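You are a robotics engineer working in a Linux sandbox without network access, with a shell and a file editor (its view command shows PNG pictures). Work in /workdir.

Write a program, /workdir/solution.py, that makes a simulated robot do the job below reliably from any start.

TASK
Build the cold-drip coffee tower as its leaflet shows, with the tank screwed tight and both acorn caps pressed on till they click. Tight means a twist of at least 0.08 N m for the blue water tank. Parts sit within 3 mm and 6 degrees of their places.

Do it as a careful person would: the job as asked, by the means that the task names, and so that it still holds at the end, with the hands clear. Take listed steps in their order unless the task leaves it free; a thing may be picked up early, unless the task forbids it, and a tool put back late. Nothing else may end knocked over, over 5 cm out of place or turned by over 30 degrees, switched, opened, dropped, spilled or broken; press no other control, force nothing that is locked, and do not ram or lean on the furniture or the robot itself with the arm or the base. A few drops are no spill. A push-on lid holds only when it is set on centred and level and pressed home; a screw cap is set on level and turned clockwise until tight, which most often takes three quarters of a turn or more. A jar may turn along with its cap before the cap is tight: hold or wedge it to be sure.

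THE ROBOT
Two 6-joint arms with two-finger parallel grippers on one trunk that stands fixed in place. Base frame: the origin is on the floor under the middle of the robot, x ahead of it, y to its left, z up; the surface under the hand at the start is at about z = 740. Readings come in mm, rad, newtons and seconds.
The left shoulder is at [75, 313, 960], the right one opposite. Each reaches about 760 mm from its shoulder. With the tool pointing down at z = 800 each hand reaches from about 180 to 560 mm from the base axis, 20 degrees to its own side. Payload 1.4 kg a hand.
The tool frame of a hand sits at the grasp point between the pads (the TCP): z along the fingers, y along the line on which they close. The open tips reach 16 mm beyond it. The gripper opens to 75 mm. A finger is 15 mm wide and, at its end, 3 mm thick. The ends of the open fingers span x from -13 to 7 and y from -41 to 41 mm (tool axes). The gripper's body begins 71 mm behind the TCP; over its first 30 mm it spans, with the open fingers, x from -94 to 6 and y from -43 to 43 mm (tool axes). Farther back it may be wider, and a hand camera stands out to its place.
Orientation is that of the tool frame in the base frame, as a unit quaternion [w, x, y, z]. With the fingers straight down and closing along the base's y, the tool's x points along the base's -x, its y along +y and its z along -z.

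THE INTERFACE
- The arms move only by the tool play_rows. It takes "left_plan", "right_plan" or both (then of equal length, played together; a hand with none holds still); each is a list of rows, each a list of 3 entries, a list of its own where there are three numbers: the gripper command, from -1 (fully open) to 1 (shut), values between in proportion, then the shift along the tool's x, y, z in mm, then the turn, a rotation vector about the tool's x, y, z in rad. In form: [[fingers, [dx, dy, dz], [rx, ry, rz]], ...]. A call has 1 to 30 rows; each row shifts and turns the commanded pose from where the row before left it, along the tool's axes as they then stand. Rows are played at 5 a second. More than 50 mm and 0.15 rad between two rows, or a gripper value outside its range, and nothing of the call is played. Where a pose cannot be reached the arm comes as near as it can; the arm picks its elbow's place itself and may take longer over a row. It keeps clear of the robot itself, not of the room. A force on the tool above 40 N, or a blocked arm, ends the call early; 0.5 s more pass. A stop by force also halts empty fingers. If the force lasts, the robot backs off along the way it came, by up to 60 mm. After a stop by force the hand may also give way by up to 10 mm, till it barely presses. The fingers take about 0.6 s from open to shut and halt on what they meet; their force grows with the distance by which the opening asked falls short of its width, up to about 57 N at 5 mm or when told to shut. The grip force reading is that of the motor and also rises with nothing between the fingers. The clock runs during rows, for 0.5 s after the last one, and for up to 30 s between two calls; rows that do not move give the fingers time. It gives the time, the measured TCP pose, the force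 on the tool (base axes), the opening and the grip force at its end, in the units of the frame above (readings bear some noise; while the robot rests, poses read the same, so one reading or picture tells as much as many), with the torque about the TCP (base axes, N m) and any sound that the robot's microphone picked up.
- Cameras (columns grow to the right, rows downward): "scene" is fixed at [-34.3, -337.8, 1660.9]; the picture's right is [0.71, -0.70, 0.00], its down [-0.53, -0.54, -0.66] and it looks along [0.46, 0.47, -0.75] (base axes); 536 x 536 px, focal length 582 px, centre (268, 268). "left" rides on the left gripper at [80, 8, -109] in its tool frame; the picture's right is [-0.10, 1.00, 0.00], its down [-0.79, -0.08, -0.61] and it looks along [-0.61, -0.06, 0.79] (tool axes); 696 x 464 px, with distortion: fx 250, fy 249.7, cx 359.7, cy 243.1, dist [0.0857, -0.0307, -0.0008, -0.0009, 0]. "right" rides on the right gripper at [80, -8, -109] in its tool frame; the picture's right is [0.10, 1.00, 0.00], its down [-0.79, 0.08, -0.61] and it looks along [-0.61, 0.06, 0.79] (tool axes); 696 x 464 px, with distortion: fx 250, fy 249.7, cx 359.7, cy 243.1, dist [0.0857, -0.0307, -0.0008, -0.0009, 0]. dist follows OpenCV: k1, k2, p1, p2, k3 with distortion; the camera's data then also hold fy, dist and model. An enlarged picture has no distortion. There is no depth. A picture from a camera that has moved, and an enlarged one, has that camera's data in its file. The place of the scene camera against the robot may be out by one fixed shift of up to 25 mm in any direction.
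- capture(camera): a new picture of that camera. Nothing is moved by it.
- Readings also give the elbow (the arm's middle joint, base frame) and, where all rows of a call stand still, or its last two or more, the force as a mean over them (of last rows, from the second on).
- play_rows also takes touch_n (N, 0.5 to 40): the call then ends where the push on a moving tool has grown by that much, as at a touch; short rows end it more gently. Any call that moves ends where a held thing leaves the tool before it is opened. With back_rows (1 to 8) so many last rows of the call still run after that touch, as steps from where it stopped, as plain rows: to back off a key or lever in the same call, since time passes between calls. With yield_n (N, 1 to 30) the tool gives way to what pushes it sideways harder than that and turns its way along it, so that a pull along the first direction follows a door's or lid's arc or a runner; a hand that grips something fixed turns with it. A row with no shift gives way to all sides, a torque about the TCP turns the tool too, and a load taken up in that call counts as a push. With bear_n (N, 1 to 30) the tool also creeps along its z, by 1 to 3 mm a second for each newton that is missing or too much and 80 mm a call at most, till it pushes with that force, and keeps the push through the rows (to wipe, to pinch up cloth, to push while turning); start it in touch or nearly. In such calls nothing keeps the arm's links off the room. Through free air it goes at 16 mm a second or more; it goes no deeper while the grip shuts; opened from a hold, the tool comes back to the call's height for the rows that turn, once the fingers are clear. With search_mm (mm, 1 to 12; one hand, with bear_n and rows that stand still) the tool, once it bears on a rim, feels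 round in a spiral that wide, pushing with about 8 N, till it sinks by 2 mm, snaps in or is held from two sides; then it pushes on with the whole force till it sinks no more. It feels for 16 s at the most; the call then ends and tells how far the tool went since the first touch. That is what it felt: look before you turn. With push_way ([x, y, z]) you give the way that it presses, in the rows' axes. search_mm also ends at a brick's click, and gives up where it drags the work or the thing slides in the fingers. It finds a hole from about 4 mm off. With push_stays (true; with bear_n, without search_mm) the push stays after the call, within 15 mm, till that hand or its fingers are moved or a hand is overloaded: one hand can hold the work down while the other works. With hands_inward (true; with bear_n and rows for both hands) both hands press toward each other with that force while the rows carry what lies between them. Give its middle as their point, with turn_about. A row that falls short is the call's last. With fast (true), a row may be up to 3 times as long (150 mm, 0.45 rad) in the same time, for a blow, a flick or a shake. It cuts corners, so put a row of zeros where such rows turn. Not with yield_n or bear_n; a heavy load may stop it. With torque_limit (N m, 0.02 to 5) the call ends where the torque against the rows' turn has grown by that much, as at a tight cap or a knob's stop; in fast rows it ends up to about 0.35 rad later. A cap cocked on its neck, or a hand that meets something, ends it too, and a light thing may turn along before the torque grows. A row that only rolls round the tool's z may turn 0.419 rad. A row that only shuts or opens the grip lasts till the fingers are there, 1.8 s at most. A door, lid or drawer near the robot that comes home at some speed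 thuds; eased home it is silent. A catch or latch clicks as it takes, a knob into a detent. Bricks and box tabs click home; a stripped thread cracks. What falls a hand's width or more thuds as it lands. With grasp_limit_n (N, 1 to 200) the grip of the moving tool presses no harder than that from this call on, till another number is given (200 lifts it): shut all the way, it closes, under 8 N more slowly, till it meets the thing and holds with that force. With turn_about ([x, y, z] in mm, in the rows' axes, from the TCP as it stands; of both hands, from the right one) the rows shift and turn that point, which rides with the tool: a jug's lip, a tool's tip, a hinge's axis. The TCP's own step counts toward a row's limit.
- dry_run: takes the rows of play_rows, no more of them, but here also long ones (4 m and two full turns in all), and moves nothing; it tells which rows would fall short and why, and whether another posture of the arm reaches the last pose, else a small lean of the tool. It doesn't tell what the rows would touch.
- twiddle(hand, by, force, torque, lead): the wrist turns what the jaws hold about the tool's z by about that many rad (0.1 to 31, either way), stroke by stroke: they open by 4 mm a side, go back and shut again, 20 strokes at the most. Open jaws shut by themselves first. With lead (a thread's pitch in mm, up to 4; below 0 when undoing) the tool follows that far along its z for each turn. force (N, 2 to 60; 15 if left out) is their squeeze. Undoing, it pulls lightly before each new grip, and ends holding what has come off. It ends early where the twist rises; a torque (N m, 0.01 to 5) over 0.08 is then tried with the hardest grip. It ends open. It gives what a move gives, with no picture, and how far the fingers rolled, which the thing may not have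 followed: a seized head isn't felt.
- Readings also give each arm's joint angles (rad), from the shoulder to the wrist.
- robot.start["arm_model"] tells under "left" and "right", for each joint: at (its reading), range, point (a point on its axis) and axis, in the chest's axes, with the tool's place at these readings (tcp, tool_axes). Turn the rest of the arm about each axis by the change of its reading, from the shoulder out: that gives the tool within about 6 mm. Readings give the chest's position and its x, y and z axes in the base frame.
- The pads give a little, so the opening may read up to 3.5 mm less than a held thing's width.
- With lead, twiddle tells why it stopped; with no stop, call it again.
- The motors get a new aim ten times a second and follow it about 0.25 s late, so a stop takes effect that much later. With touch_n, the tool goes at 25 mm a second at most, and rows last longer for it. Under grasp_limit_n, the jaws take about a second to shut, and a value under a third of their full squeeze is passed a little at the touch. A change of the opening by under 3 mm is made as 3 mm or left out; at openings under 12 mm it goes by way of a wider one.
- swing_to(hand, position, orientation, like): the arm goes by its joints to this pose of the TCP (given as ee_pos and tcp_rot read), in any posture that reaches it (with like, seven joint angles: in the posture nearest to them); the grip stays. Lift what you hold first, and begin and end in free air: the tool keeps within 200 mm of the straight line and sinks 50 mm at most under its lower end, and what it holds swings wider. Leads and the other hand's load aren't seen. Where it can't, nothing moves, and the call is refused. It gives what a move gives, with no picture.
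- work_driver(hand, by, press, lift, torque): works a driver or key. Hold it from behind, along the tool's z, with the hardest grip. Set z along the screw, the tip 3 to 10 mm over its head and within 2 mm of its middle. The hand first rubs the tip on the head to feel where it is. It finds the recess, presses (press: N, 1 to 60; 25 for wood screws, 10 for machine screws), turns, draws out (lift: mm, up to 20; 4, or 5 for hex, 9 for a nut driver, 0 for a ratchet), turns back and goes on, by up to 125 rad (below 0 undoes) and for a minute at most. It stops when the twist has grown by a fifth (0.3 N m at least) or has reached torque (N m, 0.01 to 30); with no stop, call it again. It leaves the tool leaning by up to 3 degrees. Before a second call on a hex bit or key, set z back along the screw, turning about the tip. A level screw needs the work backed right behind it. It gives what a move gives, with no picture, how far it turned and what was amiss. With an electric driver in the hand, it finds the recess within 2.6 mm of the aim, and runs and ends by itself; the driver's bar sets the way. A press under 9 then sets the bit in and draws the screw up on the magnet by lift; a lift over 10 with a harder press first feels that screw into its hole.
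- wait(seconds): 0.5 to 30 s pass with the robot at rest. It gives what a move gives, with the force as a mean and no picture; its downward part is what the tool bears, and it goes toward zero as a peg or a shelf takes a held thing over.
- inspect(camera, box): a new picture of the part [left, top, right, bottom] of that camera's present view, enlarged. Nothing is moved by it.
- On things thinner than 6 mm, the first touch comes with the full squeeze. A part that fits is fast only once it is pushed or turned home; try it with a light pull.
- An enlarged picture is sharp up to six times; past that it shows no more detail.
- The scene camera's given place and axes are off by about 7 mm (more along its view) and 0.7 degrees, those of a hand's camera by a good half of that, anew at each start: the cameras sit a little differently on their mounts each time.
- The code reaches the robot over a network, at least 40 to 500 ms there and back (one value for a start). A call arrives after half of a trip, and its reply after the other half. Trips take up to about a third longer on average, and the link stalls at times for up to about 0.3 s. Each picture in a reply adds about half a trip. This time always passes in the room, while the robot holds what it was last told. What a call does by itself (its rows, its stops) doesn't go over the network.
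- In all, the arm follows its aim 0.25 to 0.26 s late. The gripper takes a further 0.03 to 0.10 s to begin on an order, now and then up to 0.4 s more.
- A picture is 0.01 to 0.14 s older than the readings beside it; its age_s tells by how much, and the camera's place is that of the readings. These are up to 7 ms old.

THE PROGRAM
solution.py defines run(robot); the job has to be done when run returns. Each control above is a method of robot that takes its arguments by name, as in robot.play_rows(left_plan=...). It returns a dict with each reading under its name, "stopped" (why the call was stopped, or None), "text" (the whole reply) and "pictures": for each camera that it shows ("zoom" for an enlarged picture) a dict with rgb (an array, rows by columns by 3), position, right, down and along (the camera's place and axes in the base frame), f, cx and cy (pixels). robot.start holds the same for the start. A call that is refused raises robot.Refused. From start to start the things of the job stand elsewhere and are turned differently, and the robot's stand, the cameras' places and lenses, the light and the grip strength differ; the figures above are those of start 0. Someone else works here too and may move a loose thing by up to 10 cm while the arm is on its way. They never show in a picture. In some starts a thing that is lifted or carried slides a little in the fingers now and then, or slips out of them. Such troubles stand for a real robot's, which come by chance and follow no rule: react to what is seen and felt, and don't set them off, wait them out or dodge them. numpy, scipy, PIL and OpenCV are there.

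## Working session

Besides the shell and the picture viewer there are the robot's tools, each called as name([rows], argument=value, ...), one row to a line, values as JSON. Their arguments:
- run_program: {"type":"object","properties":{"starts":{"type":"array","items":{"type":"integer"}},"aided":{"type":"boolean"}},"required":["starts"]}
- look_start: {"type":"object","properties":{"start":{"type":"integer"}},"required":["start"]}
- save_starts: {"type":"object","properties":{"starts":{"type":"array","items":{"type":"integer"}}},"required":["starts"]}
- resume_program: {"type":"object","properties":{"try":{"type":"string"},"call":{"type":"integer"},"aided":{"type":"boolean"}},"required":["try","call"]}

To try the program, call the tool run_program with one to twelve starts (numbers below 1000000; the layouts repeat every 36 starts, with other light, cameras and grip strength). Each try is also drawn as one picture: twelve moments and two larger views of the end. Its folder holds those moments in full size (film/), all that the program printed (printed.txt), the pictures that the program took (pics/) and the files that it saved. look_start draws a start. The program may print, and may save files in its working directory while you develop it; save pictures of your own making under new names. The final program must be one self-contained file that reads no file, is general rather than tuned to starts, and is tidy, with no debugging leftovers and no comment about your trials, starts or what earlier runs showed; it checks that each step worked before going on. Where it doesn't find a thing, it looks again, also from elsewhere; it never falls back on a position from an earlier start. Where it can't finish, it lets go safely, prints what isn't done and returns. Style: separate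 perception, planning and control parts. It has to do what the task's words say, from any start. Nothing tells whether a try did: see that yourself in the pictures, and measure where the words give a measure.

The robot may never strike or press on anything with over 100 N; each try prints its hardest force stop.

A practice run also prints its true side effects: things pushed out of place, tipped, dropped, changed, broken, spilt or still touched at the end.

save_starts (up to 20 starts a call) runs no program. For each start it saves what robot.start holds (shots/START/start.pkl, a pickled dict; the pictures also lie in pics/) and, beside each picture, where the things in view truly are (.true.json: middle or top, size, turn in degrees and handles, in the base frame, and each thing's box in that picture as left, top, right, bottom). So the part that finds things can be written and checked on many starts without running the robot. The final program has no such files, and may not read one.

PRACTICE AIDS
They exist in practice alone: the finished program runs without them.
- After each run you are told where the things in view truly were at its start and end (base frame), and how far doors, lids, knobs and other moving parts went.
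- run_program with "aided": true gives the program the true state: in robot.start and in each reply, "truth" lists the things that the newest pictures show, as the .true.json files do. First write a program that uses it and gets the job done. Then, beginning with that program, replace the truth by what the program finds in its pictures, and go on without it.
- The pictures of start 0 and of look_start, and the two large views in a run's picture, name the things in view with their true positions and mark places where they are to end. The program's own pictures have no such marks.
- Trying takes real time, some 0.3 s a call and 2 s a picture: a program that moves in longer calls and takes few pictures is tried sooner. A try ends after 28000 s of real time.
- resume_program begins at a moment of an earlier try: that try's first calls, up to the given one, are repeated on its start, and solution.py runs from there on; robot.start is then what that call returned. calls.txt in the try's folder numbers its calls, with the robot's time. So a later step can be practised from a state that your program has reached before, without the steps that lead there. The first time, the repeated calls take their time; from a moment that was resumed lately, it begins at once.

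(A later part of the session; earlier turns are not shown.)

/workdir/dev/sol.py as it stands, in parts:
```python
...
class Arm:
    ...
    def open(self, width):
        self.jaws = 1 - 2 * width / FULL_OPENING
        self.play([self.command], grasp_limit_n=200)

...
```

```bash
cd /workdir; for s in 248 253; do echo == $s; grep -v -E "inspect|play_rows" runs/109_start$s/calls.txt | tr '\n' ';'; echo; done; cat tmp/m.py; python3 - <<'E'
for s in (248,253):
    L=[l.split() for l in open('/workdir/runs/109_start%d/calls.txt'%s)]
    print(s,' '.join(l[0] for l in L if l[3]=='inspect' and 72<int(l[0])<(900 if s==248 else 420)))
E
```

```text
== 248
735 1214.8 s wait;737 1217.8 s wait;949 1534.8 s wait;951 1537.7 s wait;1174 1873.0 s wait;1176 1876.1 s wait;1364 2177.1 s wait;1366 2180.3 s wait;1593 2606.9 s wait;1595 2610.0 s wait;
== 253
235 278.9 s wait;238 283.2 s wait;245 300.8 s wait;247 303.1 s wait;464 691.6 s wait;466 694.0 s wait;576 892.0 s wait;578 894.5 s wait;678 1080.5 s wait;680 1082.9 s wait;780 1268.3 s wait;782 1270.7 s wait;879 1461.2 s wait;881 1463.6 s wait;
import sys; sys.path.insert(0,'/workdir/dev')
from un import *
I=[]
for a in sys.argv[1:]:
    r,n=a.split(':');im=cv2.resize(cv2.imread(file_of(r,int(n))[:-4]+'png'),(464,309));cv2.putText(im,a,(5,15),0,0.5,(0,255,255),1);I.append(im)
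while len(I)%3: I.append(I[0]*0)
cv2.imwrite('/workdir/tmp/v.jpg',np.vstack([np.hstack(I[i:i+3]) for i in range(0,len(I),3)]))
248 73 76 82 85 86 93 94 98 99 105 106 109 113 116 117 122 123 127 128 130 131 137 138 141 145 148 149 154 155 161 162 168 169 172 177 180 181 185 186 192 193 198 199 203 204 210 211 214 222 225 226 229 230 237 238 250 251 255 256 262 263 266 284 287 288 291 292 296 297 305 306 315 316 322 323 326 334 337 338 343 344 349 350 352 353 359 360 363 368 371 372 376 377 384 385 394 395 401 402 405 410 413 414 432 433 440 441 447 448 454 455 458 462 465 466 470 471 478 479 485 486 489 502 505 506 510 511 514 515 521 522 526 527 533 534 537 542 545 546 551 552 556 557 573 574 576 577 578 579 610 611 613 614 621 622 625 626 645 646 648 649 657 658 660 661 674 675 677 678 679 680 697 698 700 701 707 708 730 731 733 734 742 743 746 747 765 766 768 769 770 771 796 797 799 800 805 806 809 810 833 834 836 837 842 843 872 873 875 876 877 878
253 73 76 80 83 84 88 89 92 93 97 98 104 105 108 118 121 122 127 128 137 138 144 145 148 156 159 160 164 165 170 171 174 175 181 182 185 191 194 195 200 201 206 207 221 222 226 227 233 234 243 244 251 253 255 257 259 261 263 265 267 269 271 273 276 278 280 282 284 286 288 290 292 294 296 298 301 307 310 311 316 317 323 324 336 337 341 342 348 349 352 356 358 367 369 371 373 375 377 379 381 383 385 387 389 392 394 396 398 400 402 404 406 408 410 412 414 417 419
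```

View /workdir/runs/109_start248/film.png

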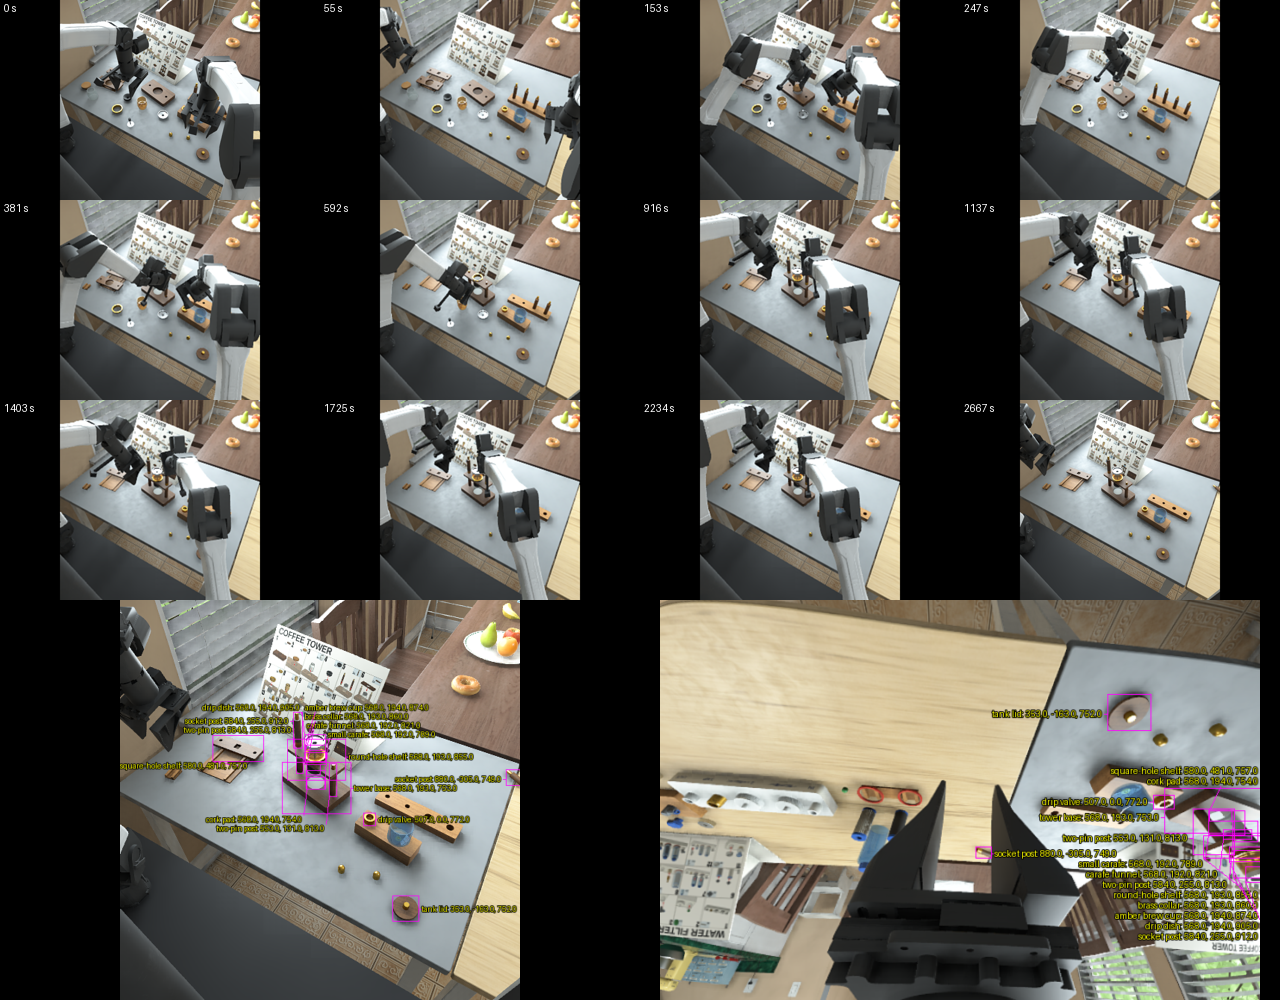

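View /workdir/runs/109_start253/film.png

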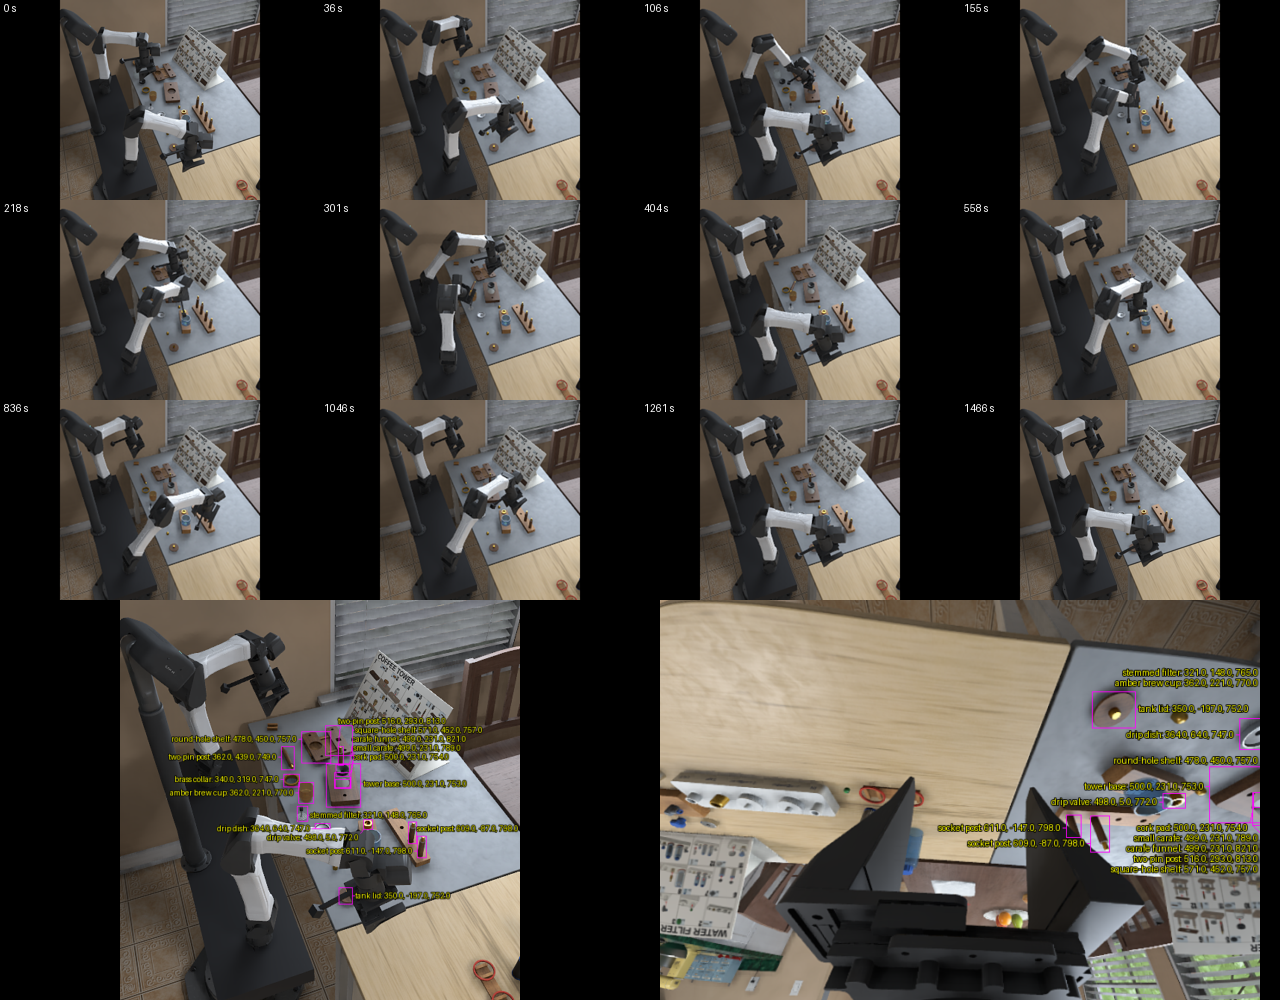

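save_starts(starts=[248,253])

```text
shots/248: start.pkl, pics/000_scene.true.json, pics/000_right.true.json, pics/000_left.true.json
shots/253: start.pkl, pics/000_scene.true.json, pics/000_right.true.json, pics/000_left.true.json
```

```bash
cd /workdir && ls && ls tries 2>/dev/null | tail -15; cat tmp/m.py; wc -l src/*; cmp solution.py tmp/sol_109.py && echo same
```

```text
build.py
dev
mont.py
pics
runs
shots
solution.py
src
src_w8
start0
tmp
import sys; sys.path.insert(0,'/workdir/dev')
from un import *
I=[]
for a in sys.argv[1:]:
    r,n=a.split(':');im=cv2.resize(cv2.imread(file_of(r,int(n))[:-4]+'png'),(464,309));cv2.putText(im,a,(5,15),0,0.5,(0,255,255),1);I.append(im)
while len(I)%3: I.append(I[0]*0)
cv2.imwrite('/workdir/tmp/v.jpg',np.vstack([np.hstack(I[i:i+3]) for i in range(0,len(I),3)]))
   167 src/10_geometry.py
   222 src/20_shapes.py
   134 src/30_kit.py
   181 src/40_perception.py
   181 src/41_fit.py
   147 src/42_calibration.py
    67 src/43_finder.py
   226 src/44_scene.py
   233 src/50_planning.py
   172 src/60_control.py
   540 src/70_job.py
  2270 total
same
```

```bash
cd /workdir && cat src/70*
```

```text
# ======================================================================================
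# The job
# ======================================================================================

# Tool poses (x, y, z, then tilt, heading and roll in degrees) from which the cameras cover the table.
# For the calibration, each arm is nearly straight in two of them.
SURVEY = {
    "left": [(300, 330, 980, 10, 60, 10), (380, 270, 940, 0, 20, 0), (330, 190, 1030, 25, 15, -25),
             (370, 70, 950, 5, -35, 0), (570, 25, 970, 35, -30, 0), (480, 140, 960, 15, 25, 20),
             (430, 200, 1060, 35, -50, -30), (480, 330, 950, 15, -40, -20), (575, 425, 965, 25, 15, 0),
             (470, 460, 960, 20, 50, -10), (330, 380, 1040, 15, -15, 15), (360, 500, 950, 5, 5, 0)],
    "right": [(340, -260, 950, 5, 15, 0), (480, -230, 960, 20, 10, -15), (610, -240, 965, 30, 5, 0),
              (400, -200, 1060, 35, 65, 30), (500, -150, 960, 25, 60, 20), (360, -10, 1000, 15, 50, 15),
              (450, 20, 970, 25, 10, 0), (570, -25, 970, 35, 30, 0), (470, -60, 960, 20, -10, -20),
              (380, -110, 940, 0, -15, 0), (300, -120, 970, 10, -25, -15), (330, -260, 1040, 20, 5, 15)],
}
WHOLE_VIEW, NEAR_VIEW = [0, 0, 696, 464], [165, 0, 555, 260]
PUSH_STEP, HARDEST_PUSH = 3, 30
# Under this push it takes 0.1 N m to rock the posts off their shoulders, and more to wind the tower up by this angle.
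TIGHT_PUSH, TIGHT_WIND = 18, 5 * DEG
MOST_TWIST = 0.9  # N m as read, friction included
MOST_STROKES, MOST_TRIES = 24, 5
HOOK_PLAY = 7.0  # how far the fingertips move in a shelf's hole before they take it along


def survey_poses(hand):
    return [tool_pose(row[:3], *np.multiply(row[3:], DEG)) for row in SURVEY[hand]]


class Builder:
    def __init__(self, robot):
        self.hands = {name: Hand(name, robot.start) for name in HANDS}
        self.sounds = set()
        self.arms = {name: Arm(robot, hand, list(self.hands.values()), self.sounds) for name, hand in self.hands.items()}
        self.scene = Scene(self.hands)
        self.eyes = Eyes(robot, self.scene)
        self.to_do, self.doubted = list(STEPS), set()
        self.thread_left = PARTS["tank"].proud  # how far the tank has yet to be screwed down
        self.stood_at = {}  # for each thing that has been in a hand, the pose in which it last stood

    def other(self, arm):
        return self.arms[OTHER[arm.hand.name]]

    def planner(self, arm, thing):
        """A planner for handling a thing once the other arm is out of the way."""
        return Planner(self.scene, arm.hand, [thing, self.other(arm).hand])

    def rest_joints(self, arm):
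        return arm.hand.joints_for(tool_pose((290, 420 * SIDE[arm.hand.name], 1020), 15 * DEG, 0))[0]

    def travel(self, arm, joints):
        """Takes an arm to a posture through free air."""
        arm.regain_step()
        route = Planner(self.scene, arm.hand).path(joints)
        if route is None:
            self.scene.setbacks.append((arm.hand.name, joints))
            raise Setback(f"no free way for the {arm.hand.name} arm")
        arm.follow(route, Arm.BRISK)
        arm.hand.deviation = np.zeros(6)

    def go(self, arm, joints):
        """Takes an arm to a posture once the other one is out of its way."""
        self.rest(self.other(arm))
        self.travel(arm, joints)

    def rest(self, arm):
        if travel(arm.hand.joints - self.rest_joints(arm)) > 40:
            self.travel(arm, self.rest_joints(arm))

    def survey(self):
        """Calibrates both arms and finds the kit."""
        wide, near = [], []
        self.arms["right"].follow([self.rest_joints(self.arms["right"])], Arm.BRISK)
        for name, arm in self.arms.items():
            for tool in survey_poses(name):
                arm.follow([solve_joints(name, tool)[0]], Arm.BRISK)
                posture = copy.copy(arm.hand)
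                wide.append(self.eyes.view(posture, WHOLE_VIEW))
                near.append(self.eyes.view(posture, NEAR_VIEW))
            locate_camera(arm.hand, wide[-len(SURVEY[name]):])
        self.scene.add_leaflet(Calibration(list(self.hands.values()), wide).solve())
        self.scene.take_stock(near)
        self.persist(self.scene.add_holders)

    def sweep(self, shift):
        """Views of the table from those poses of the survey, shifted, that the arms can take."""
        views = []
        for name, arm in self.arms.items():
            for tool in survey_poses(name) if not self.scene.held_by(arm.hand) else []:
                joints, room = arm.hand.joints_for(shifted(tool, shift))
                if room > Planner.LEAST_ROOM and Planner(self.scene, arm.hand, [self.other(arm).hand]).is_roomy(joints):
                    arm.jaws = -1.0
                    self.go(arm, joints)
                    views.append(self.eyes.view(copy.copy(arm.hand), NEAR_VIEW))
                    self.scene.place_camera(views[-1])
        return views

    def seek(self):
        """Looks from new places till nothing of the kit is missing."""
        for shift, rigour in (((-15, 25, -10), 1.0), ((20, -30, -25), 0.55)):
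            if self.scene.missing():
                self.scene.take_stock(self.sweep(shift), rigour)
        if self.scene.missing():
            raise Setback(f"not found: {', '.join(self.scene.missing())}")
        if BASE not in self.scene.tower:
            self.scene.found_tower()

    def hold(self, arm, thing, doubt):
        """Notes that a thing rides with a hand, and by how much (mm) it may have slid between the jaws."""
        spread = (doubt, 0.4, doubt, 0.4 * doubt, 2 * doubt, 0.6 * doubt)
        thing.settle(thing.pose, spread, arm.hand, arm.hand.pose @ pose(PINCH))

    def check_standing(self, arm, thing, doubt=2.0):
        self.scene.stand(thing, thing.pose, doubt)
        fit = self.eyes.look([arm.hand], apply(thing.pose, thing.shape.skin), [[thing]])
        if fit.support(thing) < 0.5:
            raise Lost(thing)

    def pick(self, arm, thing, tool):
        part = PARTS[thing.name]
        grip = inverse(thing.pose) @ tool
        arm.jaws = 1 - 2 * open_width(thing) / FULL_OPENING
        self.go(arm, arm.hand.joints_for(backed_off(tool))[0])
        self.check_standing(arm, thing)
        arm.steer(thing.pose @ grip, PINCH, 1.2, 1.0)
        arm.shut(part.squeeze)
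        self.check_grip(arm, thing)
        local = inverse(arm.hand.pose) @ thing.pose
        thing.settle(arm.hand.pose @ shifted(local, (0, -apply(local, apply(grip, PINCH))[1], 0)), np.zeros(6))
        self.hold(arm, thing, 2.0)
        self.stood_at[thing] = thing.pose
        arm.slide(shifted(arm.hand.pose, LIFT * UP))
        self.check_held(arm, thing)

    def check_grip(self, arm, thing):
        if not arm.grips(PARTS[thing.name].width):
            raise Lost(thing)

    def check_held(self, arm, thing):
        self.check_grip(arm, thing)
        self.hold(arm, thing, 2.0)
        fit = self.eyes.look([arm.hand], apply(thing.pose, thing.shape.skin), [[thing]])
        if fit.support(thing) < 0.35:
            raise Setback(f"the {thing.name} isn't seen in the hand")

    def look_at_tower(self, arm, thing, step, doubt=1.0):
        """Measures the tower and the part for a step with both cameras; gives the part's way to its seat."""
        self.scene.straighten()
        group = self.scene.held_by(arm.hand) or [thing]
        if group[0].parent is arm.hand:
            self.check_grip(arm, group[0])
            self.hold(arm, group[0], doubt)
        points = [apply(self.scene.seat(*step)[0], thing.shape.skin), *(apply(part.pose, part.shape.skin) for part in group)]
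        tower = [part for part in self.scene.tower.values() if part not in group and part.name not in BURIED]
        fit = self.eyes.look([arm.hand, self.other(arm).hand], np.vstack(points), [tower, group])
        if fit.support(*tower) < 0.3:
            raise Lost(self.scene.tower[BASE])
        if fit.support(*group) < 0.35:
            raise Lost(group[0])
        self.doubted.clear()
        return self.scene.seat(*step)[0][:3, 3] - thing.position

    def watch(self, arm, thing, step, seated):
        """Brings the other hand's camera to where it sees a part's seat from the side, clear of the seated tool."""
        helper, part, (seat, host) = self.other(arm), PARTS[thing.name], self.scene.seat(*step)
        mouth = apply(seat, circle(min(thing.shape.radius, 25), part.depth + 3, 8)[:, :3])
        screens = arm.hand.solids() + [(body.shape, body.pose) for body in self.scene.things if body not in (thing, host)]
        planner = Planner(self.scene, helper.hand)
        swings = np.unique(np.linspace(-1.2, 1.2, 5) * part.swing)
        for tool in [backed_off(seated), *(turned(seated, swing * UP, seat[:3, 3]) for swing in swings)]:
            planner.avoid(arm.hand.at(arm.hand.joints_for(tool)[0]))
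        joints = planner.watch_post(mouth, screens, (arm.hand.pose @ arm.hand.mount)[:3, 3])
        if joints is None:
            raise Setback("no place to watch from")
        helper.jaws = -1.0
        self.travel(helper, joints)

    def tool_for(self, arm, thing, step, height):
        """The tool's pose that has a held thing upright at a height over its seat."""
        seat, period = self.scene.seat(*step)[0], PARTS[thing.name].period
        yaw = yaw_of(with_tilt(thing.pose, 0))
        if period:
            yaw += wrapped(yaw_of(seat) - yaw, period)
        return pose(seat[:3, 3] + height * UP, yaw * UP) @ inverse(thing.pose) @ arm.hand.pose

    def station(self, step):
        part = PARTS[step[0]]
        return Station(self.scene.seat(*step)[0], part.depth + part.hover, part.period, True, part.swing)

    def put_back(self, arm, thing):
        """Returns a held thing to where it was taken from."""
        tool = self.stood_at[thing] @ inverse(thing.pose) @ arm.hand.pose
        self.go(arm, arm.hand.joints_for(shifted(tool, LIFT * UP))[0])
        arm.lower(tool, apply(inverse(arm.hand.pose), thing.position), self.stood_at[thing][2, 3] + LIFT / 2)
        self.scene.stand(thing, self.stood_at[thing])
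        self.let_go(arm, thing)

    def carry(self, arm, thing, station):
        """Brings a held thing over a station."""
        grip = inverse(thing.pose) @ arm.hand.pose
        tool = self.planner(arm, thing).best_turn(thing, grip, station)[1]
        if tool is None:
            self.put_back(arm, thing)
            raise Setback(f"the {thing.name} can't be put in as it was held")
        rise = station.frame[2, 3] + station.rise - (tool @ inverse(grip))[2, 3]
        self.go(arm, arm.hand.joints_for(shifted(tool, rise * UP))[0])

    def set_down(self, arm, thing, station):
        """Puts a held thing down outside the tower."""
        self.carry(arm, thing, station)
        self.check_held(arm, thing)
        frame = pose(station.frame[:3, 3], with_tilt(thing.pose, tilt_of(station.frame))[:3, :3])
        tool = frame @ inverse(thing.pose) @ arm.hand.pose
        arm.steer(shifted(tool, 5 * UP), PINCH, 3, 2)
        arm.slide(shifted(tool, -4 * UP), Arm.CREEP)
        self.scene.stand(thing, frame)
        self.let_go(arm, thing)

    def lower(self, arm, thing, step, height):
        """Lowers a held thing to a height over its seat; gives the way that it is then seen to have left."""
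        mouth = self.scene.seat(*step)[0][2, 3] + PARTS[thing.name].entry
        arm.lower(self.tool_for(arm, thing, step, height), apply(inverse(arm.hand.pose), thing.position), mouth)
        return self.look_at_tower(arm, thing, step)

    def insert(self, arm, thing, step):
        """Lowers a held thing into its seat, checking on it just over the mouth, just inside it and at the end."""
        part = PARTS[thing.name]
        for _ in range(6):
            end = drop_height(thing.name, inverse(thing.pose) @ arm.hand.pose) + part.proud + 0.7
            way = self.lower(arm, thing, step, part.entry + 7)
            if -way[2] > part.entry + 4 and norm(way[:2]) > 1:
                self.lower(arm, thing, step, part.entry + 3)
            way = self.lower(arm, thing, step, max(part.entry - 5, end))
            if end + 1 < -way[2] < part.entry - 2:
                way = self.lower(arm, thing, step, end)
            if -way[2] < end + 1.6 and norm(way[:2]) < 8:
                return
            arm.slide(shifted(arm.hand.pose, max(part.entry + 9 + way[2], 0) * UP))
            self.look_at_tower(arm, thing, step, 2.0)
        raise Setback(f"the {thing.name} doesn't go in")

    def press_home(self, arm, cap):
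        """Pushes a held cap down, ever harder, till it clicks."""
        tool, foot = arm.hand.pose, apply(inverse(arm.hand.pose), cap.position)
        for _ in range(HARDEST_PUSH // PUSH_STEP):
            if not self.sounds & CLICKS:
                arm.bear(PUSH_STEP, foot, tool)
        arm.ease()

    def wind(self, arm):
        """How far the top shelf is seen to be turned clockwise against the base."""
        shelf = self.scene.tower[TOP]
        shelf.settle(shelf.pose, (2, 2, 0.5, 0.5, 0.5, 3))
        fit = self.eyes.look([arm.hand, self.other(arm).hand], apply(shelf.pose, shelf.shape.skin), [[shelf]])
        if fit.support(shelf) < 0.35:
            raise Lost(shelf)
        return wrapped(yaw_of(self.scene.tower[BASE].pose) - yaw_of(shelf.pose), np.pi)

    def stroke(self, arm, tank, valve):
        """Turns the held tank clockwise to the end of the hand's swing, or till it is tight; tells whether it is."""
        self.thread_left += np.clip(self.scene.height(tank, TANK) - self.thread_left, -0.3, 0.05)
        near_seat = self.thread_left < 0.55 * PITCH
        push = TIGHT_PUSH if near_seat else PUSH_STEP
        self.scene.install(valve, VALVE)
        tool = self.tool_for(arm, tank, TANK, self.scene.height(tank, TANK))
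        foot, wind, tight = apply(inverse(arm.hand.pose), tank.position), 0.0, False
        left = wrapped(heading_of(tool) - bearing(arm.hand.name, tank.position)) + PARTS[tank.name].swing
        for _ in range(push // PUSH_STEP):
            arm.bear(PUSH_STEP, foot, tool)
        while (left > 0 or wind > TIGHT_WIND / 2) and not tight:
            angle = min(max(left, 3 * DEG), TIGHT_WIND + 2 * DEG - max(wind, 0) if near_seat else 24 * DEG)
            tool, left = arm.turn(-angle, push, foot, tool), left - angle
            self.thread_left = max(self.thread_left - PITCH * angle / (2 * np.pi), 0)
            wind = self.wind(arm) if near_seat else 0.0
            tight = wind > TIGHT_WIND or arm.twist() > MOST_TWIST
        if tight:
            arm.turn(wind + 2 * VALVE_PLAY, push, foot, tool)
        arm.ease()
        return tight

    def swing_back(self, arm, valve):
        """Lifts the valve's square out of its hole by the tank, and turns both back by a quarter."""
        self.scene.hang_valve(self.thread_left)
        lifted, axis = self.tool_for(arm, valve, VALVE, VALVE_LIFT), self.scene.seat(*VALVE)[0][:3, 3]
        arm.slide(lifted)
        arm.trace([turned(lifted, angle * UP, axis) for angle in np.linspace(0, np.pi / 2, 20)], Arm.STEADY)

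    def screw_tight(self, arm, tank):
        """Screws the tank on in one grip, a quarter turn at a time, with the shelf's hole as a spanner on the valve."""
        valve = self.scene.tower[VALVE]
        if tank.parent is not arm.hand:
            self.hold(arm, tank, 1.0)
            self.stood_at[tank] = tank.pose
        self.look_at_tower(arm, tank, TANK)
        for _ in range(MOST_STROKES):
            if valve.parent is tank:
                self.insert(arm, valve, VALVE)
            if self.stroke(arm, tank, valve):
                return
            self.swing_back(arm, valve)
        raise Setback("the tank doesn't get tight")

    def on_thread(self, arm):
        """Whether a hand holds the tank in the valve, so that it can't take it away."""
        return any(thing.name == "tank" and norm(thing.position - self.scene.seat(*TANK)[0][:3, 3]) < PARTS["tank"].depth
                   for thing in self.scene.held_by(arm.hand))

    def let_go(self, arm, thing):
        if arm.jaws > 0.99:
            arm.ease()
            arm.shut(3)
            arm.open(open_width(thing))
        arm.rise()
        arm.retreat(backed_off(arm.hand.pose))

    def fasten(self, arm, thing, step):
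        """Fastens a part that is held in its seat, if it needs that, and lets go of it."""
        if thing.name == "acorn cap":
            self.press_home(arm, thing)
        if step == TANK:
            self.screw_tight(arm, thing)
            self.scene.install(thing, step)
        self.let_go(arm, thing)

    def check_seated(self, arm, thing, step):
        """Checks that a part sits in its seat; one that stands too high counts as loose again."""
        height = -self.look_at_tower(arm, thing, step)[2]
        if height > PARTS[thing.name].proud + 2:
            self.scene.stand(self.scene.tower.pop(step), thing.pose)
            raise Setback(f"the {thing.name} isn't down in its seat")
        if thing.name == "acorn cap" and height > 0.5 and not self.sounds & CLICKS:
            raise Setback("the acorn cap hasn't clicked")
        if step == TANK and height > 1:
            raise Setback("the tank isn't screwed down")

    def draw(self, arm, shelf, pull):
        """Draws a shelf along its tray by its middle hole."""
        tool = Planner(self.scene, arm.hand, [shelf]).hook(shelf, pull)
        if tool is None:
            raise Setback(f"the {shelf.name} is out of reach")
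        grip = inverse(shelf.pose) @ tool
        arm.jaws = -1.0
        self.go(arm, arm.hand.joints_for(shifted(tool, 35 * UP))[0])
        self.check_standing(arm, shelf)
        arm.shut(10)
        arm.steer(shifted(shelf.pose @ grip, 14 * UP), PINCH, 1.5, 3)
        arm.steer(shelf.pose @ grip, PINCH, 3, 1.5, tries=4)
        arm.slide(shifted(shelf.pose @ grip, pull + HOOK_PLAY * unit(pull)))
        self.scene.stand(shelf, shifted(shelf.pose, pull))
        arm.slide(shifted(arm.hand.pose, 45 * UP))
        arm.open(FULL_OPENING)
        self.check_standing(arm, shelf, 8)

    def move(self, thing, stations, suits=lambda station: True):
        """Puts a thing down at one of some stations; tells whether a hand could."""
        for arm in reversed(self.arms.values()):
            for tool, station in self.planner(arm, thing).moves(thing, stations):
                if suits(station):
                    self.pick(arm, thing, tool)
                    self.set_down(arm, thing, station)
                    return True
        return False

    def free_spots(self, thing, tilt, height=0.0):
        return self.planner(self.arms["left"], thing).free_spots(thing, resting(thing.shape, tilt, height))

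    def turn_over(self, thing, step):
        """Tips a fallen part onto its foot, or lays it so that it can be put in; tells whether a hand could."""
        def suits(station):
            return any(self.planner(arm, thing).best_grip(thing, station, self.station(step)) is not None
                       for arm in self.arms.values())

        if thing.name in TIPPING:
            return self.move(thing, self.free_spots(thing, *TIPPING[thing.name]))
        return self.move(thing, self.free_spots(thing, nearest_rest(thing.name, np.pi / 2)), suits)

    def bring_forward(self, shelf):
        """Brings a shelf to the near end of its tray, where a finger has room under its edge; tells whether it was moved."""
        near_end = min(apply(self.scene.tray, [(0, 66, 12), (0, -66, 12)]), key=lambda end: end[0])
        if shelf.position[2] < TABLE_Z + 6:
            return self.move(shelf, [Station(pose(near_end, self.scene.tray[:3, :3]), LIFT, np.pi)])
        if norm(near_end - shelf.position) < 4:
            return False
        self.draw(self.arms["left"], shelf, (near_end - shelf.position) * LEVEL)
        return True

    def relay(self, thing, step):
        """Brings a thing nearer to where and how a hand can take it in a grip that suits its seat; tells whether it could."""
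        name, end = step
        if thing.fallen and self.turn_over(thing, step):
            self.scene.forget(thing)
            self.seek()
            return True
        if name in POSTS and end > 0:
            self.build((name, -end))
            post = self.scene.tower.pop((name, -end))
            self.scene.stand(post, post.pose)
            return True
        if step == TOP:
            return self.bring_forward(thing)
        return name not in POSTS and self.move(thing, self.free_spots(thing, tilt_of(thing.pose)))

    def fetch(self, step):
        """Takes the part for a step into a hand that can put it in, unless one has it already."""
        for arm in self.arms.values():
            for thing in self.scene.held_by(arm.hand):
                return arm, thing
        for _ in range(4):
            things = sorted(self.scene.loose(step[0]), key=lambda thing: norm(thing.position - SHOULDER["left"]))
            for arm, thing in itertools.product(self.arms.values(), things):
                tool = self.planner(arm, thing).best_grip(thing, standing(thing), self.station(step))
                if tool is not None:
                    self.pick(arm, thing, tool)
                    return arm, thing
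            if not self.relay(things[0], step):
                break
        raise Setback(f"the {step[0]} is out of reach")

    def put_in(self, step):
        """Brings the part for a step into its seat and fastens it; gives the arm that did it."""
        arm, thing = self.fetch(step)
        if not self.on_thread(arm):
            self.carry(arm, thing, self.station(step))
            self.watch(arm, thing, step, self.tool_for(arm, thing, step, 0))
            self.look_at_tower(arm, thing, step, 2.0)
            arm.slide(self.tool_for(arm, thing, step, PARTS[thing.name].depth + 13))
        if step not in self.scene.tower:
            self.insert(arm, thing, step)
            self.scene.install(thing, step)
        self.fasten(arm, thing, step)
        return arm

    def come_back(self, step):
        """Looks afresh at a part that is in the tower already, and fastens it if it needs that; gives the arm that did it."""
        thing = self.scene.tower[step]
        self.scene.straighten()
        for arm in self.arms.values():
            tool = self.planner(arm, thing).best_grip(thing, self.station(step))
            if tool is not None:
                break
        else:
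            raise Setback(f"the {thing.name} is out of reach")
        grip = shifted(tool, -self.scene.seat(*step)[0][:3, 3] - UP)
        arm.jaws = 1 - 2 * open_width(thing) / FULL_OPENING
        self.go(arm, arm.hand.joints_for(arm.hand.toward(tool, backed_off(tool)))[0])
        self.watch(arm, thing, step, tool)
        self.look_at_tower(arm, thing, step)
        if PARTS[thing.name].proud:
            arm.steer(shifted(grip, thing.position), PINCH, 1.2, 1.0)
            arm.shut(PARTS[thing.name].squeeze)
            self.check_grip(arm, thing)
            self.fasten(arm, thing, step)
        return arm

    def build(self, step):
        self.sounds -= CLICKS
        left_there = step in self.scene.tower and not any(map(self.on_thread, self.arms.values()))
        arm = self.come_back(step) if left_there else self.put_in(step)
        self.check_seated(arm, self.scene.tower[step], step)

    def notice_slip(self, arm):
        """Gives up what has left a hand; a part that left it just over its seat is first looked for there."""
        arm.call("wait", seconds=1)
        held = self.scene.held_by(arm.hand)
        if held and not arm.grips(PARTS[held[0].name].width):
            for thing in reversed(held):
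                step = next(step for step in (*self.to_do, VALVE) if step[0] == thing.name)
                if norm(thing.position - self.station(step).frame[:3, 3]) < self.station(step).rise:
                    self.scene.install(thing, step)
                else:
                    self.scene.forget(thing)

    def get_clear(self, arm):
        """Draws a hand back into free air: upward with what it holds, else open and backward."""
        away = shifted(arm.hand.pose, LIFT * UP)
        if not self.scene.held_by(arm.hand):
            arm.open(min(arm.hand.opening + 2 * JAW_GAP * (arm.jaws > 0.99), FULL_OPENING))
            away = backed_off(arm.hand.pose)
        if not Planner(self.scene, arm.hand).is_roomy(arm.hand.joints):
            arm.retreat(away)

    def recover(self, setback):
        """Gives up what isn't where it was taken to be, a part of the tower at the second time; gets the hands clear."""
        self.scene.setbacks += [(name, hand.joints) for name, hand in self.hands.items()]
        if isinstance(setback, Lost) and not isinstance(setback.thing.parent, Hand):
            if setback.thing in self.doubted or setback.thing not in self.scene.tower.values():
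                self.scene.forget(setback.thing)
            self.doubted.add(setback.thing)
        for arm in self.arms.values():
            self.notice_slip(arm)
            if self.on_thread(arm):
                arm.ease()
            else:
                self.get_clear(arm)

    def persist(self, action):
        """Does something once the whole kit is found, and tries again after setbacks."""
        trouble, self.doubted, self.scene.setbacks = None, set(), []
        for _ in range(MOST_TRIES):
            try:
                if trouble:
                    print(f"Trying again: {trouble}.")
                    self.recover(trouble)
                self.seek()
                return action()
            except Setback as setback:
                trouble = setback
        raise trouble

    def assemble(self):
        """Takes the leaflet's steps in turn; if a cap is heard to come off, the caps are pressed home again."""
        for _ in range(2 * len(STEPS)):
            if not self.to_do:
                return
            self.persist(lambda: self.build(self.to_do[0]))
            self.to_do[:1] = [step for step in self.scene.tower if step[0] == "acorn cap" and POP in self.sounds]
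            self.sounds.clear()

    def withdraw(self):
        """Empties both hands and parks them."""
        for arm in self.arms.values():
            self.notice_slip(arm)
            self.get_clear(arm)
            for thing in self.scene.held_by(arm.hand)[:1]:
                self.put_back(arm, thing)
        for arm in reversed(self.arms.values()):
            self.rest(arm)


def run(robot):
    builder = Builder(robot)
    for stages in ((builder.survey, builder.assemble), (builder.withdraw,)):
        try:
            for stage in stages:
                stage()
        except Exception as trouble:
            print(f"Stopped: {trouble}.")
    print(f"Not done: {', '.join(name for name, _ in builder.to_do)}." if builder.to_do else "The tower is built.")
```

```bash
cd /workdir && ls runs | tail -12; cat runs/109_start253/printed.txt; cat runs/109_start248/printed.txt; ls runs/109_start253/pics | tr '\n' ' ' | sed 's/[0-9]*_[a-z]*.json //g' | head -c 1500; echo; sed -n 175,250p runs/109_start253/calls.txt | cut -c1-220; cat dev/un.py
```

```text
108_start35
108_start68
109_start248
109_start249
109_start250
109_start251
109_start252
109_start253
109_start254
109_start255
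109_start256
109_start257
Trying again: the two-pin post isn't where it should be.
Trying again: the two-pin post isn't where it should be.
Trying again: the two-pin post isn't where it should be.
Trying again: the two-pin post isn't where it should be.
Trying again: the two-pin post isn't where it should be.
Trying again: the two-pin post isn't where it should be.
Stopped: not found: two-pin post.
Not done: two-pin post, round-hole shelf, collar, cup, filter, dish, socket post, socket post, square-hole shelf, acorn cap, acorn cap, valve, tank, lid.
Trying again: the socket post doesn't go in.
Trying again: the socket post doesn't go in.
Trying again: the socket post doesn't go in.
Trying again: the socket post doesn't go in.
Stopped: the socket post doesn't go in.
Not done: socket post, square-hole shelf, acorn cap, acorn cap, valve, tank, lid.
000_left.png 000_right.png 000_scene.png 003_zoom.png 004_zoom.png 007_zoom.png 008_zoom.png 010_zoom.png 011_zoom.png 014_zoom.png 015_zoom.png 017_zoom.png 018_zoom.png 021_zoom.png 022_zoom.png 024_zoom.png 025_zoom.png 027_zoom.png 028_zoom.png 031_zoom.png 032_zoom.png 034_zoom.png 035_zoom.png 038_zoom.png 039_zoom.png 041_zoom.png 042_zoom.png 045_zoom.png 046_zoom.png 048_zoom.png 049_zoom.png 051_zoom.png 052_zoom.png 055_zoom.png 056_zoom.png 058_zoom.png 059_zoom.png 061_zoom.png 062_zoom.png 065_zoom.png 066_zoom.png 068_zoom.png 069_zoom.png 071_zoom.png 072_zoom.png 075_zoom.png 076_zoom.png 078_zoom.png 079_zoom.png 081_zoom.png 082_zoom.png 086_zoom.png 091_zoom.png 095_zoom.png 096_zoom.png 101_zoom.png 102_zoom.png 105_zoom.png 106_zoom.png 111_zoom.png 112_zoom.png 119_zoom.png 120_zoom.png 124_zoom.png 135_zoom.png 139_zoom.png 140_zoom.png 145_zoom.png 146_zoom.png 156_zoom.png 157_zoom.png 164_zoom.png 165_zoom.png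 169_zoom.png 177_zoom.png 181_zoom.png 182_zoom.png 186_zoom.png 187_zoom.png 193_zoom.png 194_zoom.png 197_zoom.png 198_zoom.png 205_zoom.png 206_zoom.png 209_zoom.png 216_zoom.png 220_zoom.png 221_zoom.png 226_zoom.png 227_zoom.png 232_zoom.png 233_zoom.png 248_zoom.png 249_zoom.png 253_zoom.png 254_zoom.png 261_zoom.png 262_zoom.png 272_zoom.png 273_zoom.png 281_zoom.png 283_zoom.png 285_zoom.png 288_zoom.png 290_zoom.png 292_zoom.png 294_zoom.png 296_zoom.png 298_zoom.png 300_zoom.png 303_zoom.png 305_zoom.png 308_zoom.png 310_zoom.png 312
175 211.7 s inspect
176 213.4 s play_rows
177 214.4 s play_rows
178 215.2 s play_rows
179 216.0 s play_rows
180 218.0 s play_rows
181 218.1 s inspect
182 218.2 s inspect
183 223.3 s play_rows
184 225.5 s play_rows
185 225.6 s inspect
186 227.9 s play_rows
187 228.7 s play_rows
188 229.5 s play_rows
189 231.1 s play_rows
190 233.2 s play_rows
191 233.3 s inspect
192 237.2 s play_rows
193 242.2 s play_rows
194 242.3 s inspect
195 242.4 s inspect
196 245.2 s play_rows
197 246.0 s play_rows
198 246.8 s play_rows
199 247.6 s play_rows
200 247.6 s inspect
201 247.8 s inspect
202 249.9 s play_rows
203 250.7 s play_rows
204 251.5 s play_rows
205 252.3 s play_rows
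206 252.4 s inspect
207 252.5 s inspect
208 254.7 s play_rows
209 255.4 s play_rows
210 256.2 s play_rows
211 257.0 s play_rows
212 257.8 s play_rows
213 258.5 s play_rows
214 259.4 s play_rows
215 260.2 s play_rows
216 261.0 s play_rows
217 261.8 s play_rows
218 262.5 s play_rows
219 263.4 s play_rows
220 264.2 s play_rows
221 264.3 s inspect
222 264.4 s inspect
223 265.9 s play_rows
224 266.6 s play_rows
225 267.4 s play_rows
226 267.5 s inspect
227 267.6 s inspect
228 269.5 s play_rows
229 271.2 s play_rows
230 272.1 s play_rows
231 272.9 s play_rows
232 274.9 s play_rows
233 275.0 s inspect
234 275.1 s inspect
235 278.9 s wait
236 279.6 s play_rows
237 281.6 s play_rows
238 283.2 s wait
239 284.0 s play_rows
240 288.9 s play_rows
241 291.2 s play_rows
242 296.3 s play_rows
243 296.4 s inspect
244 296.5 s inspect
245 300.8 s wait
246 301.5 s play_rows
247 303.1 s wait
248 303.9 s play_rows
249 308.8 s play_rows
250 311.6 s play_rows
"""offline views of unaided runs"""
import sys,os,glob,json; sys.path.insert(0,'/workdir/dev')
from data import *
import sol
class P(pickle.Pickler):
    def persistent_id(s,o): return next((k for k,v in SHAPES.items() if v is o),None) if hasattr(o,'skin') else None
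class U(pickle.Unpickler):
    def persistent_load(s,k): return SHAPES[k]
def dump(o,f): P(open(f,'wb')).dump(o)
def undump(f): return U(open(f,'rb')).load()
def start_of(name): return lib0.load('/workdir/runs/'+name)[0]['r'] if os.path.exists('/workdir/runs/'+name+'/out.txt') or int(name[:3])<99 else pickle.load(open('/workdir/shots/%s/start.pkl'%name.split('start')[1],'rb'))
def truth_of(name):
    T={}
    for f in glob.glob('/workdir/shots/%d/pics/*.true.json'%(int(name.split('start')[1])%36)):
        j=json.load(open(f))
        for t in (j['things'] if isinstance(j,dict) else j): T[(t['name'],*t['centre'])]=t
    return list(T.values())
def files(name): return sorted(glob.glob('/workdir/runs/%s/pics/*_zoom.json'%name),key=lambda f:int(os.path.basename(f).split('_')[0]))
def cam(p): return pose(p['position'],Rotation.from_matrix(np.c_[p['right'],p['down'],p['along']]).as_matrix())
def load(f): p=json.load(open(f));p['rgb']=cv2.imread(f[:-4]+'png')[...,::-1];return p
def joints_of(p,n,nominal): return solve_joints(n,cam(p)@inverse(nominal[n]))[0]
def survey(name):
    cache='/workdir/dev/ucache_%s.pkl'%name
    if os.path.exists(cache): return undump(cache)
    st=start_of(name);hands={n:Hand(n,st) for n in HANDS};nominal={n:h.mount for n,h in hands.items()};F=files(name);wide,near=[],[]
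    K=12 if int(name[:3])>=103 else 10
    for i in range(2*K):
        n=HANDS[i//K];a,b=load(F[2*i]),load(F[2*i+1]);hands[n].joints=joints_of(a,n,nominal);posture=copy.copy(hands[n])
        wide.append(View(a,posture));near.append(View(b,posture))
        if i%K==K-1: locate_camera(hands[n],wide[-K:])
    spots=Calibration(list(hands.values()),wide).solve()
    dump((hands,near,spots,nominal),cache);return hands,near,spots,nominal
def report(S,name):
    T=truth_of(name);out=[]
    for t in S.things:
        c=[np.array(u['centre'][:2])-t.position[:2] for u in T if u['name']==TRUE.get(t.name,t.name)]
        if c and min(map(norm,c))>8: out.append('%s at %s off %s'%(t.name,t.position.round(),min(c,key=norm).round()))
    return out
if __name__=='__main__':
    for name in sys.argv[1:]:
        hands,near,spots,nominal=survey(name);S=Scene(hands);S.add_leaflet(spots);old=Scene.examine;log={}
        def ex(self,views,n,frame,doubt):
            r=old(self,views,n,frame,doubt);log.setdefault(n,[]).append(r[0]);return r
        Scene.examine=ex;S.take_stock(near);Scene.examine=old
        print(name,S.missing(),report(S,name),' '.join('%s %.2f'%(n[:3],max(v)/S.FINDABLE[n][1]) for n,v in log.items() if n in S.FINDABLE and max(v)<1.3*S.FINDABLE[n][1]),flush=True)
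        if not {'cork pad','block','valve','round-hole shelf','square-hole shelf'}&set(S.missing()): S.add_holders()
        pickle.dump(S,open('/workdir/tmp/scene%s.pkl'%name.split('start')[1],'wb'))
def file_of(name,call):
    C=[int(l.split()[0]) for l in open('/workdir/runs/%s/calls.txt'%name) if 'inspect' in l];F=files(name)
    assert len(C)==len(F),(len(C),len(F));return F[C.index(call)]
```

```bash
cd /workdir && python3 tmp/m.py 109_start253:185 109_start253:191 109_start253:194 109_start253:195 109_start253:200 109_start253:201 109_start253:206 109_start253:207 109_start253:221 109_start253:222 109_start253:226 109_start253:227 109_start253:233 109_start253:234 109_start253:243
```

```text
(no output)
```

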